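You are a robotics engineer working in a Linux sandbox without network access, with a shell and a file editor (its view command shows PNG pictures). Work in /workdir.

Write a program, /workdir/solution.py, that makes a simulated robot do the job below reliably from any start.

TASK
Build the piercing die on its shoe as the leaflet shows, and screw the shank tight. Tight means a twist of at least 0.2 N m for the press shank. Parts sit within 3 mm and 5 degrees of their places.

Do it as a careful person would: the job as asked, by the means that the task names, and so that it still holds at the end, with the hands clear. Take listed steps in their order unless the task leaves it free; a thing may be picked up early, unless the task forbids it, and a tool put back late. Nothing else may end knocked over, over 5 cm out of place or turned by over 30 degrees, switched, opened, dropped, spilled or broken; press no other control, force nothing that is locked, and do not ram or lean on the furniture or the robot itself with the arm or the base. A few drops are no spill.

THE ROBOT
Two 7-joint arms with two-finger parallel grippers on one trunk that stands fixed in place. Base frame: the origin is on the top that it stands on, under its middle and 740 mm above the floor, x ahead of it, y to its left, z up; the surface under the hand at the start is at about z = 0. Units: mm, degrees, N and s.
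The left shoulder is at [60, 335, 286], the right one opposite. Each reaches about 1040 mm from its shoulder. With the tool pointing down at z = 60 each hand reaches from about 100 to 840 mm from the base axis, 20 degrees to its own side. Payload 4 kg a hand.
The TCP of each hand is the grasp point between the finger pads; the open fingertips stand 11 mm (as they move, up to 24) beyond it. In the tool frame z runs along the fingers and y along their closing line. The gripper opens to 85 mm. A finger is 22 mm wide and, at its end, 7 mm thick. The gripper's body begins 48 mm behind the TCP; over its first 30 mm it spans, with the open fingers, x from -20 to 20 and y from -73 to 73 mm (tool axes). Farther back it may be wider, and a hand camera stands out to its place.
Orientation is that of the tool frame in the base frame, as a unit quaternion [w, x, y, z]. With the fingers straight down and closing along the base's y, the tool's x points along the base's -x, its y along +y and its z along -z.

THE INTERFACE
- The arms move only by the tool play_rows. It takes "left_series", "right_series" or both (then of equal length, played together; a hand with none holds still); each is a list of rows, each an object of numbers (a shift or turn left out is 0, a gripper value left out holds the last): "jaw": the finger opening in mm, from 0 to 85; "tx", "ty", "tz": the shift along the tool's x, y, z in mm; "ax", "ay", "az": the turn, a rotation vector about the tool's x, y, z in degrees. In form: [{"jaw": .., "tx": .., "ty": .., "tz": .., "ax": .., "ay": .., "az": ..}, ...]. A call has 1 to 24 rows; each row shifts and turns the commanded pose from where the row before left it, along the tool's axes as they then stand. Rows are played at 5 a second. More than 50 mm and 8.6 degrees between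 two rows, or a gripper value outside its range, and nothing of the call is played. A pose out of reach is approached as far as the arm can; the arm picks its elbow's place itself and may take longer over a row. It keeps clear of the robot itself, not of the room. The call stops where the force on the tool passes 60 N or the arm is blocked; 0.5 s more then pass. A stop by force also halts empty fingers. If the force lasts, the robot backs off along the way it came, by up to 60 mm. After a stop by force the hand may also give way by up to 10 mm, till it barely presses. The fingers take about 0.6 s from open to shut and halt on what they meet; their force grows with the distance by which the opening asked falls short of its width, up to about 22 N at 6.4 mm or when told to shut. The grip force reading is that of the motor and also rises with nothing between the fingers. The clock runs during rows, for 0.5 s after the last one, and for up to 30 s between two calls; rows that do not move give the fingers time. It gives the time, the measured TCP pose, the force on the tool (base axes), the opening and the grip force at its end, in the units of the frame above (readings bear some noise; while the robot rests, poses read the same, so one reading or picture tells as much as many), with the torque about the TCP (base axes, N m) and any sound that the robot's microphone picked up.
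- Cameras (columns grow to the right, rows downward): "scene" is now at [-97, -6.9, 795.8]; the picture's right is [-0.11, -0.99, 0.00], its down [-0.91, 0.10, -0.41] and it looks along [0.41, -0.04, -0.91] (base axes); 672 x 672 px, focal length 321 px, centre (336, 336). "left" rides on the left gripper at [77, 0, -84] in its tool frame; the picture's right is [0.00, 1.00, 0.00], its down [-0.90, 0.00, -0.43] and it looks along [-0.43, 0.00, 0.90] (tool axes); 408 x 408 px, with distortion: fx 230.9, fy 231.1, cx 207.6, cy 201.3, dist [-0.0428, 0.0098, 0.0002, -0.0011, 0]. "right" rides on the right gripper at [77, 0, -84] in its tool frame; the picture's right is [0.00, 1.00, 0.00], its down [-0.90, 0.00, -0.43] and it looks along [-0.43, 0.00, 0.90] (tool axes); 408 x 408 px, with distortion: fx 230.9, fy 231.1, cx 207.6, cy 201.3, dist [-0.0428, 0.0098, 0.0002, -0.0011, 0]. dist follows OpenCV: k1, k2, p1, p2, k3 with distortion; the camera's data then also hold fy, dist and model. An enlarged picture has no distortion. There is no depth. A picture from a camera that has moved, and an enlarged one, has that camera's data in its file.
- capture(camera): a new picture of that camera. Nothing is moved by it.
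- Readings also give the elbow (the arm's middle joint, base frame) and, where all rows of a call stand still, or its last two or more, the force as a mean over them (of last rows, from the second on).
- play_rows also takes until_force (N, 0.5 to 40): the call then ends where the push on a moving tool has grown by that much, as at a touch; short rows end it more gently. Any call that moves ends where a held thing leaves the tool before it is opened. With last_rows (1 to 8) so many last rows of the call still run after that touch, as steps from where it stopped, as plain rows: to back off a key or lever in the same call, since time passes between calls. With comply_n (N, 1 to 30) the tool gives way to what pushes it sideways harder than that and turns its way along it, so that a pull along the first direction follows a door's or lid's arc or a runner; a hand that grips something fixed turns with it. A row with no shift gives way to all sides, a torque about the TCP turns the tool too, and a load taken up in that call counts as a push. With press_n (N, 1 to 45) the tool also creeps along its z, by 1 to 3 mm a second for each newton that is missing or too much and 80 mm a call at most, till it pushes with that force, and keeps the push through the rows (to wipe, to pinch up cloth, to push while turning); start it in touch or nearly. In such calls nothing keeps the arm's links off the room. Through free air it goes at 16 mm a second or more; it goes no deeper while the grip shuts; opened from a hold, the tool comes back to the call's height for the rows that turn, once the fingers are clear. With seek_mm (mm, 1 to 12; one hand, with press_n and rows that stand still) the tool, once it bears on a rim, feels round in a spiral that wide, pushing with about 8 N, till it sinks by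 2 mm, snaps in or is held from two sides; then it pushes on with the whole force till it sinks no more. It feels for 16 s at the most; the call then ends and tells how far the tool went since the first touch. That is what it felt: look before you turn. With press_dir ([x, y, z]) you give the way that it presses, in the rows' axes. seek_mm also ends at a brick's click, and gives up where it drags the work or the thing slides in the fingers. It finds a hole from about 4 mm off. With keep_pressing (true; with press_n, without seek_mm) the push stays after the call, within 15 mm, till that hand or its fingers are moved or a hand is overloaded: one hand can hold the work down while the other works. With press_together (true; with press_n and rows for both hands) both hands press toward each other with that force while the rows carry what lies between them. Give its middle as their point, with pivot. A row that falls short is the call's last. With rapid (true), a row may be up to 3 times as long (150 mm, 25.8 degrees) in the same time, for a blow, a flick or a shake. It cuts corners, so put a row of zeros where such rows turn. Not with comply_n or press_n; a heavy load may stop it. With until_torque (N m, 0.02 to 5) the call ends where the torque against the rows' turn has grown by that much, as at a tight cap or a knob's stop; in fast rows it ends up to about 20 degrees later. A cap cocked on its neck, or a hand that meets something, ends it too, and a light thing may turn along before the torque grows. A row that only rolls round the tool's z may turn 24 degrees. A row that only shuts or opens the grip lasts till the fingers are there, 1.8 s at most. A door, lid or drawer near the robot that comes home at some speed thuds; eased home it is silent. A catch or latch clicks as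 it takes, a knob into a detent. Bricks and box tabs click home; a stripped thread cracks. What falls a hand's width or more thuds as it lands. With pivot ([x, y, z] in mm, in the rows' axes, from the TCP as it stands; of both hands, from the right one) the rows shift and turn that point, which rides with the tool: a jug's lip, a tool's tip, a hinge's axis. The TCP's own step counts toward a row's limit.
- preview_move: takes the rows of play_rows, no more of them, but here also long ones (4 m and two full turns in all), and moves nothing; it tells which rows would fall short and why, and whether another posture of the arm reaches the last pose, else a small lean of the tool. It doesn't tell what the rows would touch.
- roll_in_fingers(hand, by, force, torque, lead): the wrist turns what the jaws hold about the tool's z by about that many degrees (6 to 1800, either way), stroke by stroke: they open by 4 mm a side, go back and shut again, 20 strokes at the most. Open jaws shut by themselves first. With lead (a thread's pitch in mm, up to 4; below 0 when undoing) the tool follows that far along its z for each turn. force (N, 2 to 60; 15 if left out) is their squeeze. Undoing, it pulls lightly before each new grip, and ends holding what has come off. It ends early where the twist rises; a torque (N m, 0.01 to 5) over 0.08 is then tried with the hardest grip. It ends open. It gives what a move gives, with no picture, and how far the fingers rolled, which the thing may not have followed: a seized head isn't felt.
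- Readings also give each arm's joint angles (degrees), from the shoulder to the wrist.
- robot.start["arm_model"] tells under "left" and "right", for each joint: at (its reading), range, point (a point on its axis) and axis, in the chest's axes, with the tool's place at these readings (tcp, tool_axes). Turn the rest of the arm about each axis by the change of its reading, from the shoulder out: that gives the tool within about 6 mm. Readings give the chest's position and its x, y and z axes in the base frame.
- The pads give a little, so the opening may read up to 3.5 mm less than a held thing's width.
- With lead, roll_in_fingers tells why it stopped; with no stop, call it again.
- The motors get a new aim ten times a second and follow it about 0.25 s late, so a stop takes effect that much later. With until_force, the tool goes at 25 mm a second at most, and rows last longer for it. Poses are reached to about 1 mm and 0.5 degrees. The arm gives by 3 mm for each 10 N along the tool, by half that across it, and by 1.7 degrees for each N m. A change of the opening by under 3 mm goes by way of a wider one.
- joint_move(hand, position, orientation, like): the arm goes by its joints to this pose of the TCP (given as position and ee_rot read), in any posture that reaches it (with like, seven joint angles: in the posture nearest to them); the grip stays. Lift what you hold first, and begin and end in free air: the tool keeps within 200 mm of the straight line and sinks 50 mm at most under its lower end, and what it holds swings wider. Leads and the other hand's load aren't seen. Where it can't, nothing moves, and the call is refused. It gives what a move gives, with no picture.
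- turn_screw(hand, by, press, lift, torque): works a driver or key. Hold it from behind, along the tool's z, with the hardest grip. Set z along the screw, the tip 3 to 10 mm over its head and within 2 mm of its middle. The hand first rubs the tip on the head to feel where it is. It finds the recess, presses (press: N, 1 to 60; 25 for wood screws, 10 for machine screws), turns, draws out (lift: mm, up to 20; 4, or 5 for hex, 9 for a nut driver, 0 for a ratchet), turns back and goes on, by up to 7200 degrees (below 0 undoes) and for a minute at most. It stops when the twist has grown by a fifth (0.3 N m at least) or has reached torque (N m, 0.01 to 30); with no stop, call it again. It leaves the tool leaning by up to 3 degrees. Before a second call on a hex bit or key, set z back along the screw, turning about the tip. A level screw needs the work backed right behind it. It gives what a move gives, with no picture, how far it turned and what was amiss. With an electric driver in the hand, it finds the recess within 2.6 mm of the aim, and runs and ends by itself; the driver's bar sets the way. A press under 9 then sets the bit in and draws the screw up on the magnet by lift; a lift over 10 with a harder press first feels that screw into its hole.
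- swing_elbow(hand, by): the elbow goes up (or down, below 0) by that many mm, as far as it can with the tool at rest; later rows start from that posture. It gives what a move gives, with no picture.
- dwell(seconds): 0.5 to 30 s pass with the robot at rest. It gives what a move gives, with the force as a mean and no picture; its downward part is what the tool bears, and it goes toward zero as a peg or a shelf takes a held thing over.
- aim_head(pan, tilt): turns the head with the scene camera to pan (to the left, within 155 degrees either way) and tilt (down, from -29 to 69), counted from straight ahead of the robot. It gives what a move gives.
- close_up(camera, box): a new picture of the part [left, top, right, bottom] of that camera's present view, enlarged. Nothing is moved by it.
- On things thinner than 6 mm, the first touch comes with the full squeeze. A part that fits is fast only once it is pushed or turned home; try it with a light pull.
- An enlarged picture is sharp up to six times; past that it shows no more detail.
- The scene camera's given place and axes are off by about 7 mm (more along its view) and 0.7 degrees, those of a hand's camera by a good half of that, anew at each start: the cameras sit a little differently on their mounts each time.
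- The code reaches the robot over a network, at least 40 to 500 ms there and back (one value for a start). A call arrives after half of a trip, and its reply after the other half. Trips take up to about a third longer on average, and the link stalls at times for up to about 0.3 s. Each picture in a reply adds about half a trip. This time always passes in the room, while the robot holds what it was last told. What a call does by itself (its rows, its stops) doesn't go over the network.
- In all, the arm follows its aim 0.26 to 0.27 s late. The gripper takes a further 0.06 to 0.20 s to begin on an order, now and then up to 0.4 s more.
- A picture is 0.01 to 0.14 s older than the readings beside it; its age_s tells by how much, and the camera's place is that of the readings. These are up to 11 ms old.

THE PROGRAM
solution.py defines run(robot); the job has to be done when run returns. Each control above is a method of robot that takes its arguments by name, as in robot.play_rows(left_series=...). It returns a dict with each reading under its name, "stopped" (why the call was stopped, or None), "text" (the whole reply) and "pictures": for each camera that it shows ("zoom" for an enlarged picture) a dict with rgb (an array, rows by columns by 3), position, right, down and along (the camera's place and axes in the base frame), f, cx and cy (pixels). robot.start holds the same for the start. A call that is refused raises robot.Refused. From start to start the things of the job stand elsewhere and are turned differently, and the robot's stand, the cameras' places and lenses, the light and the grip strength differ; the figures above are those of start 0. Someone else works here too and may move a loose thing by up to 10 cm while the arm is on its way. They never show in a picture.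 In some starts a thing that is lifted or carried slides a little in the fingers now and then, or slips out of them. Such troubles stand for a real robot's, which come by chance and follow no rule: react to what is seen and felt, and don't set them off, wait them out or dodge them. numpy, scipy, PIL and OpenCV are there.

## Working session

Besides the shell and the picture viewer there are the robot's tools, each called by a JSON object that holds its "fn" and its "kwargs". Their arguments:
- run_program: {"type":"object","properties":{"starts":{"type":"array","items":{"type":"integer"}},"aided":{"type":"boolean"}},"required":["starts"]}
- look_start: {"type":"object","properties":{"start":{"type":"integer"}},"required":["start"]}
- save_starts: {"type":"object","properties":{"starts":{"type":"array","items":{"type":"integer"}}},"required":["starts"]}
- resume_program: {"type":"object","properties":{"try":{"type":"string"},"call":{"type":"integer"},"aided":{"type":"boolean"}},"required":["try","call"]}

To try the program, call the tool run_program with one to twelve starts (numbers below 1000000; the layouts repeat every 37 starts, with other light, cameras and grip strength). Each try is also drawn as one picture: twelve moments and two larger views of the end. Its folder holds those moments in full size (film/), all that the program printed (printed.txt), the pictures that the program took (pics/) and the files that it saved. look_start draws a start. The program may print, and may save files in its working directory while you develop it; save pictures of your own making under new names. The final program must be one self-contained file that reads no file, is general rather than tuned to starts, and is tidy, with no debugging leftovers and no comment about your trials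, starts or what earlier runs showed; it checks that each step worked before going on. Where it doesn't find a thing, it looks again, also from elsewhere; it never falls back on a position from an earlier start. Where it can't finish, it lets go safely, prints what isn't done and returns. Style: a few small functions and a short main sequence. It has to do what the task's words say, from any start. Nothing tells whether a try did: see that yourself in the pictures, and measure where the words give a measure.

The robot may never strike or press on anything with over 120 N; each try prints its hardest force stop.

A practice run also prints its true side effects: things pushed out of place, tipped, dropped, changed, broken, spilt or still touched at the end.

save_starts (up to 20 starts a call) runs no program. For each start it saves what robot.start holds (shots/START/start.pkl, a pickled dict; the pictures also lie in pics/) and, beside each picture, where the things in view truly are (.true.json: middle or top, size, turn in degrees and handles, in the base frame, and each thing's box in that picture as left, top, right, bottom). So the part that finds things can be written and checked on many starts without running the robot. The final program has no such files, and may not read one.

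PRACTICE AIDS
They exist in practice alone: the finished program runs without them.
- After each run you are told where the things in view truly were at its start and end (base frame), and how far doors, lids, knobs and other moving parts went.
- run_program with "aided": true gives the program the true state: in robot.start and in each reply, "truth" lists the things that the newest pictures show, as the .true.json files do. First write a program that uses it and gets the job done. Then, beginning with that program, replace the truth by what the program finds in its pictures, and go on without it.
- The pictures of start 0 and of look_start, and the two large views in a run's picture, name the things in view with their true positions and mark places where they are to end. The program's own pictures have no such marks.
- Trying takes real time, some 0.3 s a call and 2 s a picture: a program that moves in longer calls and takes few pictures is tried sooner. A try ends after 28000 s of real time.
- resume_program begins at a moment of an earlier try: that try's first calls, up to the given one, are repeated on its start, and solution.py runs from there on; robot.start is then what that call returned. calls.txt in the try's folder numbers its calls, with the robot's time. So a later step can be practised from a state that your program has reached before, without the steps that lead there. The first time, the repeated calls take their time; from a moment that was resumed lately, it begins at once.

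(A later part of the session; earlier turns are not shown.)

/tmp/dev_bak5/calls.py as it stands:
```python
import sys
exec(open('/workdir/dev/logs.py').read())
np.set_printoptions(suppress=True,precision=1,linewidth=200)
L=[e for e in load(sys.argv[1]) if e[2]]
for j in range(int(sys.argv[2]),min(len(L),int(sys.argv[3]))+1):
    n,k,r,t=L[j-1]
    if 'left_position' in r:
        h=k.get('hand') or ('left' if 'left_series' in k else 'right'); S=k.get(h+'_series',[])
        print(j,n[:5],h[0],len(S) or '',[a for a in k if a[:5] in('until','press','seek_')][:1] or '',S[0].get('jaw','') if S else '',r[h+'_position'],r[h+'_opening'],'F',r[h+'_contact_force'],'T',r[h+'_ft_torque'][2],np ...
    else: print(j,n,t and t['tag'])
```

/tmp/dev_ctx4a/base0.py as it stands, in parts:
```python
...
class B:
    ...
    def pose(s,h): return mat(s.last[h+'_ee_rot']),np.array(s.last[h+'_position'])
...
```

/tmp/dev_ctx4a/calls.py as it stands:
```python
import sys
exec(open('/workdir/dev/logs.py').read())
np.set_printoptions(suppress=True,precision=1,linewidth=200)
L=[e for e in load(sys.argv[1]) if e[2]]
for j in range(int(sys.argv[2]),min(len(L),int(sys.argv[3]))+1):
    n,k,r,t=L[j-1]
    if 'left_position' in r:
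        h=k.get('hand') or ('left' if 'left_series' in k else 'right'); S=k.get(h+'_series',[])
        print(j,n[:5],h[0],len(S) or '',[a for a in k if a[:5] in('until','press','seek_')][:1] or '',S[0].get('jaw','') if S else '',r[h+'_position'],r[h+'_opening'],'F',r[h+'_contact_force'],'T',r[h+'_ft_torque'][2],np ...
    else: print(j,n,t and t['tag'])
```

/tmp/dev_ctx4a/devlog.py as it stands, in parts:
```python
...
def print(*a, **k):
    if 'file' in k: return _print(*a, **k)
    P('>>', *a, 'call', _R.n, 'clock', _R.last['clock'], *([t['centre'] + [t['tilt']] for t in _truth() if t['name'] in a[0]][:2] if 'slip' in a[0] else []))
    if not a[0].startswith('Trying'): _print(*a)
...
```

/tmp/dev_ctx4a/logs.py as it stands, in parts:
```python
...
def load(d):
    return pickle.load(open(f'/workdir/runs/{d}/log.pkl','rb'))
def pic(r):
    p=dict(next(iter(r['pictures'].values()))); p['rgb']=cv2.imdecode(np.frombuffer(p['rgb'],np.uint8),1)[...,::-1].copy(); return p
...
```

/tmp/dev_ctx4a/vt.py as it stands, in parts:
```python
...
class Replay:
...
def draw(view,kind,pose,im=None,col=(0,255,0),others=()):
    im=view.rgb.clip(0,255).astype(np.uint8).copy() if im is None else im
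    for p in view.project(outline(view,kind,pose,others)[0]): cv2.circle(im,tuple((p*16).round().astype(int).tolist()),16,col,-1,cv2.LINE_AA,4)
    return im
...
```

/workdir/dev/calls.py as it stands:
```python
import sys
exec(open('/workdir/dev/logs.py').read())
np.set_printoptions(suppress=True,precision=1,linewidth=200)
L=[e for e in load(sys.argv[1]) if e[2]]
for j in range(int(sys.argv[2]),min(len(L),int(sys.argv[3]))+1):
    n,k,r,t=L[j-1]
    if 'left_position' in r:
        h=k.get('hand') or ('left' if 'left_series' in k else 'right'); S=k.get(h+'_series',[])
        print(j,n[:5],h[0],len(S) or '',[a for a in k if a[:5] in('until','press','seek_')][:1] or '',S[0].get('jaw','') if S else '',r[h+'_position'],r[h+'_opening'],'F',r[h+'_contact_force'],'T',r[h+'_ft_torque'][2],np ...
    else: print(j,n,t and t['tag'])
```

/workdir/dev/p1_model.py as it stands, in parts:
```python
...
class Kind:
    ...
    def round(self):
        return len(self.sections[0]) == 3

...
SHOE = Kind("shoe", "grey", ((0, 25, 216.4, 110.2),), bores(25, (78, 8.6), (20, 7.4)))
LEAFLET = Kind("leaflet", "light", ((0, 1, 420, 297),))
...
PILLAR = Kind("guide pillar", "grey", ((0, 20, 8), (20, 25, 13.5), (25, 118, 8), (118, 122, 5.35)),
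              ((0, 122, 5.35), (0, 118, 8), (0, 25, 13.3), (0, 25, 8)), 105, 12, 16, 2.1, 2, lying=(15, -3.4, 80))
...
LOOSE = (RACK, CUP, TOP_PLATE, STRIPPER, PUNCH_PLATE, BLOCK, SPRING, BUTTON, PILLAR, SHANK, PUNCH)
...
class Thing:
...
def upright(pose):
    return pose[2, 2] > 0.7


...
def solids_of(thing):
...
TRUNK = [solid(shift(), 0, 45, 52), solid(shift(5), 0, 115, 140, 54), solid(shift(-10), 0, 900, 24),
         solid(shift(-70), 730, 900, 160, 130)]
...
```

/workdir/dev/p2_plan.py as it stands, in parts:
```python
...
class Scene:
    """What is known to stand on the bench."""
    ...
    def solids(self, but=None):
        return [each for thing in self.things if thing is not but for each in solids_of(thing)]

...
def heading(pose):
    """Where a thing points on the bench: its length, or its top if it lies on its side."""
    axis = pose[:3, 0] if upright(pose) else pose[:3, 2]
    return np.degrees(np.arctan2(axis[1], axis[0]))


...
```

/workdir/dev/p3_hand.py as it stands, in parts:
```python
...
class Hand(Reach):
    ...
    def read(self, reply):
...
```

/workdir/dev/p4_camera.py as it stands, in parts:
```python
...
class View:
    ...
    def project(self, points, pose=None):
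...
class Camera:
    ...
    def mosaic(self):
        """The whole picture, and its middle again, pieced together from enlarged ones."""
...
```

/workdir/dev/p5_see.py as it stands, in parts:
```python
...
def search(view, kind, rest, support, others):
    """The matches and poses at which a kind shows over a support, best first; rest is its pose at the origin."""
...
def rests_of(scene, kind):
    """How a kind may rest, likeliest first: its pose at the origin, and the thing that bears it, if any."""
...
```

```bash
cd /workdir; for s in 47 48 50 56; do echo "=== $s"; cat runs/019_start$s/out.txt | grep -v '^FIND\|found; lacks\|^plan.* lean -\?[012]*0  call\|^ready' | cut -c1-140; done
```

```text
=== 47
   stop 70 play_rows stopped in row 6 (left hand): the held thing left the tool; the commanded pose is now the measured one
   SOUND 70 play_rows heard: thud
>> Trying again: the die block slipped out of the fingers. call 71 clock 128.2 [211.0, -79.0, 8.0, 0]
   NEW die block [210.1 -80.4   0. ] up err [-0.9 -1.4 -0. ] 0 call 81
>> Trying again: the die block slipped out of the fingers. call 99 clock 163.9 [212.0, -75.0, 8.0, 0]
   NEW die block [211.  -76.8   0. ] up err [-1.  -1.8 -0. ] 0 call 110
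   locate 8 die block m 0.83 err [-0.9 33.  -0. ] call 119
>> Trying again: the left hand was held up on its way. call 121 clock 195.1
   GONE die block [213.1 -81.    0. ] err [-1.9 51.  -0. ] call 125
   NEW die block [ 215.2 -131.9    0. ] up err [ 0.2  0.1 -0. ] 0 call 125
>> Trying again: the die block is not where it was. call 125 clock 198.8
>> Trying again: INJECTED: the die button slipped. call 180 clock 263.2 [424.0, -135.0, 8.0, 0] [243.0, -62.0, 8.0, 0]
   NEW die button [242.7 -63.9   0. ] up err [-0.3 -1.9  0. ] 0 call 189
   stop 265 play_rows stopped in row 6 (left hand): the held thing left the tool; the commanded pose is now the measured one
   SOUND 265 play_rows heard: thud
>> Trying again: the stripper bridge slipped out of the fingers. call 266 clock 361.1 [377.0, -57.0, 7.0, 0]
   NEW stripper bridge [377.1 -58.5  -0. ] up err [ 0.1 -1.5  0. ] 0 call 276
>> Trying again: INJECTED: the guide pillar slipped. call 327 clock 433.1 [196.0, 152.0, 74.0, 0] [297.0, -119.0, 11.0, 93]
   NEW guide pillar [212.1 151.2  33. ] up err [16.1 -0.8 20. ] 0 call 348
   OFF guide pillar [198.1 152.8  33. ] [ 2.1  0.8 20. ] call 355
   locate 12 guide pillar m 0.65 err [ 2.3  0.3 20. ] call 356
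>> Trying again: no hand can get at the guide pillar. call 356 clock 539.5
   OFF press shank [668.1 159.6   0. ] [ 6.1 -3.4  0. ] call 381
   OFF shank holder [850.7 180.6   0. ] [ 0.7  5.6 -0.5] call 383
   NEW guide pillar [ 240.  -137.3   15. ] lying 17 err [ 1.3 -0.6  0.4] 93 call 432
plan guide pillar l c6 [ 325. -111.   28.] lean 40  call 470
>> Trying again: INJECTED: the die spring slipped. call 520 clock 952.6 [426.0, -132.0, 13.0, 90] [496.0, -125.0, 25.0, 0]
   NEW die spring [ 406.4 -148.2   13. ] lying 36 err [ 0.6 -1.5  0. ] 90 call 530
plan die spring l c1 [ 434. -127.   26.] lean -0 STAGE [390.  20.  13.] call 568
plan die spring l c13 [391. -24.  27.] lean 40  call 598
   held m 0.73 moved [ 0.1 -0.2 -1.9] tilt 90.0 err [-0.1  0.4 -0.4] 88 call 607
   held m 0.44 moved [ 0.1 -0.1  1. ] tilt 0.2 err [0.5 0.  0.7] 2 call 610
   seated m 0.8 err [1.4 0.2 0. ] 0 call 618
>> Trying again: INJECTED: the round punch slipped. call 678 clock 1221.3 [470.0, -77.0, 29.0, 0] [346.0, -48.0, 7.0, 87]
   NEW round punch [318.2 -41.2   4.9] lying -16 err [-0.4 -1.  -0.6] 87 call 687
plan round punch r c9 [379. -57.  28.] lean 40  call 723
plan top plate r c7 [900.  20.  44.] lean 45 DRAG [-130.  -75.] call 755
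   dragged err [-8.3 10.1 -0. ] yaw 21 12.0 force [2.7 1.5 7.2]
plan top plate r c13 [833. -39.  25.] lean 40  call 774
   locate 8 press shank m 0.63 err [ 0.2 -2.4  0. ] call 808
>> Trying again: INJECTED: the press shank slipped. call 826 clock 1443.1 [467.0, -88.0, 14.0, 92]
   NEW press shank [ 453.7 -122.1   14.9] lying 64 err [ 1.6 -3.5 -0.3] 92 call 835
   locate 12 press shank m 0.63 err [-0.9 -3.3 -0.3] call 841
plan press shank l c1 [476. -71.  26.] lean -0 STAGE [460. -50.  15.] call 842
   locate 8 press shank m 0.63 err [-1.1 -2.9 -0.3] call 844
>> Trying again: the press shank has moved. call 850 clock 1478.7
   locate 12 press shank m 0.63 err [-1.3 -3.4 -0.3] call 855
plan press shank l c1 [476. -71.  26.] lean -0 STAGE [460. -50.  15.] call 856
plan press shank l c7 [395. -51.  28.] lean 40  call 886
   locate 8 press shank m 0.64 err [ 2.  -0.8 -0.3] call 888
   locate 4 press shank m 0.59 err [ 1.7 -0.7 -0.3] call 894
   held m 0.24 moved [ 0.2 -0.3 -0.7] tilt 0.3 err [-1.1 -0.9 -1.7] 0 call 901
   stop 907 play_rows stopped in row 2 (left hand): it sank and bears again, or is held from two sides; the commanded pose is now th
   seek 907 ['the left tool went since the first touch: [-1.7, 0.4, -0.1]', 'stopped in row 2 (left hand): it sank and bears again, or is he
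   seated m 0.56 err [1.4 0.2 1. ] 0 call 910
   stop 922 roll_in_fingers the twist at the wrist rose to the torque asked for
   pushed press shank 0.1
   seated m 0.44 err [0.4 0.2 0. ] 0 call 927
>> The die is built and its shank is tight. call 927 clock 1777.4
=== 48
>> Trying again: INJECTED: the die button slipped. call 108 clock 184.5 [306.0, -141.0, 8.0, 0] [582.0, -138.0, 8.0, 180]
   NEW die button [ 581.8 -139.3    0. ] up err [-0.2 -1.3  0. ] 180 call 117
   held m 0.89 moved [-0.   0.2 -0.4] tilt 0.0 err [-0.   0.2 -0.8] 180 call 134
   held m 0.86 moved [-0.  -0.3  1. ] tilt 0.4 err [0.6 0.3 0.8] 180 call 137
   seated m 0.98 err [-0.2  0.2  0. ] 180 call 145
>> Trying again: INJECTED: the guide pillar slipped. call 229 clock 342.4 [243.0, 154.0, 74.0, 0] [393.0, -75.0, 11.0, 93]
   NEW guide pillar [339.  -46.4  15. ] lying -29 err [-0.7 -0.8  0.4] 93 call 238
plan guide pillar r c7 [418. -88.  28.] lean 40  call 243
   locate 4 guide pillar m 0.59 err [0.2 0.1 0.4] call 251
plan die spring r c9 [810.  52.  50.] lean 30  call 307
>> Trying again: INJECTED: the die spring slipped. call 329 clock 502.8 [416.0, -175.0, 25.0, 0] [256.0, -49.0, 13.0, 90]
   NEW die spring [259.2 -73.8  13. ] lying 101 err [-1.6 -0.2  0. ] 90 call 338
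plan die spring r c13 [252. -31.  27.] lean -40  call 376
   locate 4 die spring m 0.96 err [-0.8  1.8  0. ] call 384
   held m 0.62 moved [-0.3 -0.1 -0.2] tilt 89.8 err [-0.7  2.1  0.5] 90 call 388
plan punch plate r c5 [ 774. -111.   25.] lean 30  call 407
>> Trying again: INJECTED: the round punch slipped. call 455 clock 682.6 [432.0, 138.0, 29.0, 0] [315.0, -2.0, 7.0, 87]
   NEW round punch [289.2  12.6   4.9] lying -31 err [-1.5 -0.2 -0.6] 87 call 464
plan round punch r c9 [344. -20.  28.] lean 40  call 502
   locate 12 top plate m -1 err [-1.7  0.   0. ] call 534
plan top plate l c20 [989.  54.  41.] lean 58 DRAG [ -75. -130.] call 535
   dragged err [ 5.8 -2.3  0. ] yaw 81 -94.0 force [ 0.6 -0.1  7.1]
plan top plate r c11 [920. -81.  44.] lean 45 DRAG [-130.  -75.] call 553
   dragged err [-16.9   3.4   0. ] yaw 55 -135.0 force [ 0.8  2.  10.9]
plan top plate r c11 [ 851. -102.   24.] lean 50  call 569
>> Trying again: INJECTED: the press shank slipped. call 620 clock 1021.7 [381.0, -211.0, 14.0, 92]
   NEW press shank [ 344.8 -210.6   14.9] lying -4 err [-2.3 -2.1 -0.3] 92 call 629
plan press shank r c8 [ 412. -212.   28.] lean 40  call 634
   locate 4 press shank m 0.63 err [-1.6  0.6 -0.3] call 640
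   stop 669 roll_in_fingers the twist at the wrist rose to the torque asked for
>> The die is built and its shank is tight. call 671 clock 1293.6
=== 50
   held m 0.74 moved [ 0.  -0.1 -5.4] tilt 0.1 err [-0.2  0.2  0.4] 1 call 76
>> Trying again: INJECTED: the die button slipped. call 114 clock 187.8 [482.0, -43.0, 8.0, 0] [317.0, -233.0, 10.0, 90]
   NEW die button [ 311.1 -227.9   10. ] lying -48 err [-0.6 -0.9  0. ] 90 call 124
plan die button r c8 [ 325. -242.   28.] lean 40 STAGE [463. -52.   0.] call 161
>> Trying again: the die button slipped out of the fingers. call 180 clock 278.3 [611.0, 90.0, 33.0, 0] [473.0, -61.0, 8.0, 0]
   NEW die button [473.5 -61.3   0. ] up err [ 0.5 -0.3  0. ] 0 call 190
   stop 246 play_rows stopped in row 2 (right hand): it sank and bears again, or is held from two sides; the commanded pose is now t
   seek 246 ['the right tool went since the first touch: [-0.4, -0.6, -10.6]', 'stopped in row 2 (right hand): it sank and bears again, or i
>> Trying again: INJECTED: the guide pillar slipped. call 275 clock 398.0 [188.0, 183.0, 74.0, 0] [320.0, -91.0, 11.0, 93]
   NEW guide pillar [ 347.4 -147.7   15. ] lying 116 err [ 1.2 -1.8  0.4] 93 call 284
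plan guide pillar r c7 [309. -66.  28.] lean 40  call 289
   held m 0.72 moved [ 0.1 -0.2  1. ] tilt 0.0 err [-0.   2.2  1.1] 0 call 362
>> Trying again: INJECTED: the die spring slipped. call 370 clock 547.1 [235.0, 13.0, 25.0, 0] [588.0, -15.0, 25.0, 0]
   NEW die spring [234.2  12.6   0. ] up err [-0.8 -0.4  0. ] 0 call 381
plan punch plate r c7 [ 837. -124.   25.] lean 30  call 448
>> Trying again: the punch plate is not where it was. call 450 clock 647.7
   NEW punch plate [825.9 -43.3   0. ] up err [-0.1  0.7  0. ] 0 call 460
plan punch plate r c8 [805. -57.  25.] lean 30  call 466
   held m 0.81 moved [-0.7 -0.  -8.8] tilt 1.7 err [ 1.4 -0.2 -4.1] 4 call 483
>> Trying again: INJECTED: the round punch slipped. call 517 clock 732.6 [450.0, 161.0, 29.0, 0] [574.0, -35.0, 7.0, 87]
   NEW round punch [586.6 -10.5   4.9] lying -117 err [-0.4 -0.8 -0.6] 87 call 526
plan round punch r c10 [556. -68.  26.] lean 50  call 532
   REFUSED joint_move it found no way there; nothing moved {'hand': '', 'position': array([ 712., -111.,  221.]), 'orientation': '', 'like':
   REFUSED joint_move it found no way there; nothing moved {'hand': '', 'position': array([ 712., -111.,  221.]), 'orientation': '', 'like':
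   REFUSED joint_move it found no way there; nothing moved {'hand': '', 'position': array([ 712., -111.,  221.]), 'orientation': '', 'like':
   REFUSED joint_move it found no way there; nothing moved {'hand': '', 'position': array([ 712., -111.,  221.]), 'orientation': '', 'like':
   REFUSED joint_move it found no way there; nothing moved {'hand': '', 'position': array([ 712., -111.,  221.]), 'orientation': '', 'like':
   REFUSED joint_move it found no way there; nothing moved {'hand': '', 'position': array([ 712., -111.,  221.]), 'orientation': '', 'like':
   REFUSED joint_move it found no way there; nothing moved {'hand': '', 'position': array([ 712., -111.,  221.]), 'orientation': '', 'like':
   REFUSED joint_move it found no way there; nothing moved {'hand': '', 'position': array([ 712., -111.,  221.]), 'orientation': '', 'like':
>> Trying again: the right arm did not get where it was sent. call 544 clock 781.6
   held m 0.96 moved [-0.  -0.2 -2.8] tilt 87.2 err [-0.2 -0.2 -0.7] 83 call 548
plan round punch l c9 [401. -52.  28.] lean 40  call 594
plan top plate r c14 [922.  35.  41.] lean 58 DRAG [ -75. -130.] call 627
   dragged err [-0.5  1.   0. ] yaw 60 -119.0 force [1.9 1.4 7.2]
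plan top plate r c8 [855. -88.  45.] lean 35 DRAG [-130.  -75.] call 641
   dragged err [-1.6 -8.6  0. ] yaw 43 -131.0 force [3.3 1.1 5.7]
plan press shank r c4 [769.  29.  69.] lean 30  call 685
>> Trying again: INJECTED: the press shank slipped. call 704 clock 1074.2 [350.0, -61.0, 14.0, 92]
   NEW press shank [323.3 -87.5  14.9] lying 43 err [-1.8 -3.3 -0.3] 92 call 713
plan press shank l c6 [373. -40.  28.] lean 40  call 718
   pushed press shank -0.8
   seated m 0.41 err [0.3 0.  1. ] 0 call 745
   stop 756 roll_in_fingers the twist at the wrist rose to the torque asked for
   pushed press shank 0.3
>> The die is built and its shank is tight. call 761 clock 1346.3
=== 56
>> Trying again: INJECTED: the die button slipped. call 105 clock 190.9 [170.0, 196.0, 10.0, 90] [586.0, 192.0, 8.0, 0]
   NEW die button [170.3 203.9  10. ] lying -91 err [ 0.2 -0.1  0. ] 90 call 114
plan die button r c9 [169. 180.  27.] lean 50 STAGE [207. -18.   0.] call 153
>> Trying again: INJECTED: the guide pillar slipped. call 257 clock 412.4 [432.0, 252.0, 74.0, 0] [582.0, 299.0, 11.0, 93]
   NEW guide pillar [600.7 356.1  15. ] lying -108 err [ 0.1 -0.9  0.4] 93 call 268
plan guide pillar l c6 [578. 285.  28.] lean -20 STAGE [280. 191.  15.] call 303
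plan guide pillar r c10 [190. 191.  28.] lean 40  call 334
>> Trying again: INJECTED: the die spring slipped. call 385 clock 608.0 [181.0, -173.0, 25.0, 0] [293.0, 171.0, 13.0, 90]
   NEW die spring [312.4 155.8  13. ] lying 141 err [-0.1  0.3  0. ] 90 call 395
plan die spring l c3 [288. 175.  27.] lean -10 STAGE [279. 121.  13.] call 430
plan die spring r c15 [235. 121.  27.] lean 40  call 458
   held m 0.78 moved [-0.3 -0.1  0.2] tilt 0.4 err [ 0.1 -0.8 -0.1] 180 call 475
   seated m 0.85 err [1.2 0.  0. ] 180 call 483
plan punch plate r c12 [ 212. -398.   25.] lean -40  call 489
>> Trying again: INJECTED: the round punch slipped. call 540 clock 878.4 [210.0, -148.0, 7.0, 87] [599.0, 243.0, 29.0, 0]
   NEW round punch [ 190.8 -168.8    4.9] lying 47 err [ 0.3 -0.1 -0.6] 87 call 549
plan round punch l c9 [ 234. -124.   28.] lean 40  call 555
   locate 4 press shank m 0.63 err [-2.1 -1.4  0. ] call 656
   held m 0.48 moved [ 0.2 -0.   1. ] tilt 0.0 err [-1.8 -0.6  0.6] 0 call 660
>> Trying again: INJECTED: the press shank slipped. call 666 clock 1053.7 [177.0, -86.0, 14.0, 92]
   NEW press shank [ 161.9 -116.8   14.9] lying 64 err [ 0.  -0.4 -0.3] 92 call 675
   locate 12 press shank m 0.58 err [ 0.5  0.5 -0.3] call 680
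plan press shank r c9 [192. -56.  28.] lean -40  call 681
   stop 713 roll_in_fingers the twist at the wrist rose to the torque asked for
>> The die is built and its shank is tight. call 715 clock 1317.2
```

```bash
cd /workdir; export OMP_NUM_THREADS=1; python3 dev/calls.py 019_start47 117 123; grep -n "lacks" runs/019_start47/out.txt | head -8; cat > /tmp/l4.py <<'E'
exec(open('/workdir/dev/vt.py').read())
K={k.name:k for k in LOOSE+(SHOE,LEAFLET)}
L=[e for e in load('019_start47') if e[2]]
E=[e for e in L[327:345] if e[2]['pictures']]; tag=E[0][3]
c=Camera(Replay([pic(e[2]) for e in E[:7]]),'scene'); c.fix=tag['fix']; w,v=c.mosaic()
sc=Scene(); sc.things=[Thing(K[n],p,s) for n,p,s in tag['things']]; sc.bench=tag['bench']; sc.gone=[Thing(K[n],p) for n,p in tag['gone']]
print([(t.kind.name,t.pose[:3,3].round()) for t in sc.things])
im=v.rgb.copy()
for rest,b in rests_of(sc,PILLAR):
    f=search(v,PILLAR,rest,solids_of(b)[0] if b else sc.bench,sc.solids(but=b)+TRUNK)
    print(b and b.kind.name,upright(rest),[(round(float(m),2),p[:3,3].round(),round(heading(p))) for m,p in f[:3]])
    if f and f[0][0]>.4: draw(v,PILLAR,f[0][1],im)
x,y=v.project(np.array([280,0,30.])).astype(int); cv2.imwrite('/tmp/m.png',im[y-250:y+250,x-450:x+450,::-1])
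E
python3 /tmp/l4.py
```

```text
117 play_ l 1   [212.3, -74.9, 184.6] 65.7 F [0.3, 0.1, 0.4] T -0.01  
118 play_ l 3   [214.2, -74.3, 69.0] 65.7 F [-0.5, -0.6, -0.3] T 0.01  
119 close_up low
120 play_ l 1   [212.9, -81.4, 42.0] 65.7 F [0.0, 0.2, -0.7] T 0.03  
121 play_ l 3 ['until_force']  [212.5, -82.0, 33.0] 65.7 F [0.3, 0.7, 2.3] T -0.02  hand): the force on the tool changed by as much as was asked
122 play_ l 4   [209.9, -82.6, 168.7] 65.7 F [-0.4, -0.8, 0.7] T -0.01  
123 play_ l 1  66.0 [209.8, -82.5, 168.1] 65.7 F [0.5, -0.5, -0.1] T -0.02  
3:  found; lacks [] call 54 clock 86.0
10:  found; lacks [] call 81 clock 136.4
15:  found; lacks [] call 110 clock 174.4
27:  found; lacks [] call 189 clock 268.7
36:  found; lacks [] call 276 clock 368.7
42:  found; lacks [] call 348 clock 513.8
50:  found; lacks [] call 432 clock 835.8
57:  found; lacks [] call 530 clock 959.3
[('shoe', array([590.,  90.,   0.])), ('leaflet', array([613., 327., 132.])), ('pillar holder', array([256., 145.,   0.])), ('shank holder', array([850., 176.,   0.])), ('top plate', array([985.,  37.,   0.])), ('punch plate', array([ 767., -129.,    0.])), ('die spring', array([ 497., -125.,    0.])), ('die spring', array([445., 143.,   0.])), ('die button', array([610.,  90.,  25.])), ('guide pillar', array([197., 152.,  13.])), ('press shank', array([663., 164.,   0.])), ('round punch', array([471., -77.,   0.])), ('round punch', array([619., -81.,   0.])), ('die block', array([590.,  90.,  25.])), ('die button', array([570.,  90.,  25.])), ('stripper bridge', array([590.,  90.,  41.]))]
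pillar holder True [(0.34, array([199., 128.,  13.]), 0), (0.28, array([236., 122.,  13.]), 0), (0.27, array([271., 118.,  13.]), 0)]
None False [(0.58, array([ 234., -140.,   15.]), 17), (0.58, array([ 234., -140.,   15.]), 17), (0.55, array([ 234., -140.,   15.]), 17)]
None True [(0.34, array([423., -72.,   0.]), 0), (0.27, array([558., -75.,   0.]), 0), (0.23, array([ 653., -112.,    0.]), 0)]
shoe False [(0.22, array([602., 134.,  40.]), 179), (0.22, array([602., 134.,  40.]), 179), (0.18, array([648., 133.,  40.]), 179)]
shoe True [(0.22, array([588., 143.,  25.]), 0), (0.19, array([554., 143.,  25.]), 0), (0.18, array([572.,  40.,  25.]), 0)]
pillar holder False [(0.23, array([434., 141.,  48.]), -160), (0.22, array([440., 131.,  48.]), 171), (0.2, array([339.,  89.,  48.]), 134)]
pillar holder True [(0.34, array([191., 124.,  33.]), 0), (0.27, array([180., 145.,  33.]), 0), (0.26, array([227., 118.,  33.]), 0)]
shank holder False [(0.32, array([885.,  27.,  48.]), 104), (0.31, array([713., 235.,  48.]), -13), (0.21, array([779., 111.,  48.]), 47)]
shank holder True []
top plate False [(0.09, array([849.,  45.,  31.]), -21)]
top plate True []
punch plate False [(0.27, array([ 837., -194.,   31.]), 131), (0.1, array([ 632., -129.,   31.]), 13)]
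punch plate True [(0.1, array([ 710., -132.,   16.]), 0)]
die block False []
die block True []
stripper bridge False [(0.28, array([526., 130.,  70.]), -14), (0.24, array([525., 131.,  70.]), -17)]
stripper bridge True [(0.26, array([557.,  69.,  55.]), 0), (0.13, array([542.,  71.,  55.]), 0)]
```

View /tmp/m.png

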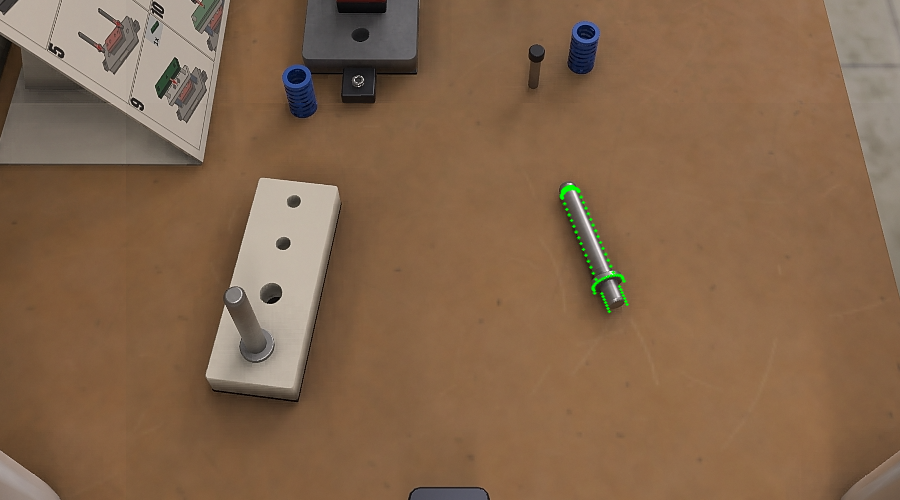

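```bash
cd /workdir && cat dev/b.sh && dev/b.sh final && wc -l solution.py dev/p*.py
```

```text
#!/bin/bash
# b.sh      -> dev build with logging;   b.sh final -> the clean program
cd /workdir/dev
if [ "$1" = final ]; then ./build.sh p1_model.py p2_plan.py p4_camera.py p3_hand.py p5_see.py p6_job.py
else ./build.sh p1_model.py p2_plan.py p4_camera.py p3_hand.py p5_see.py p6_job.py logwrap.py devlog.py "$@"; fi
python3 -m py_compile /workdir/solution.py && wc -l /workdir/solution.py
1476 /workdir/solution.py
  1476 solution.py
   257 dev/p1_model.py
   308 dev/p2_plan.py
   140 dev/p3_hand.py
   144 dev/p4_camera.py
   299 dev/p5_see.py
   328 dev/p6_job.py
  2952 total
```

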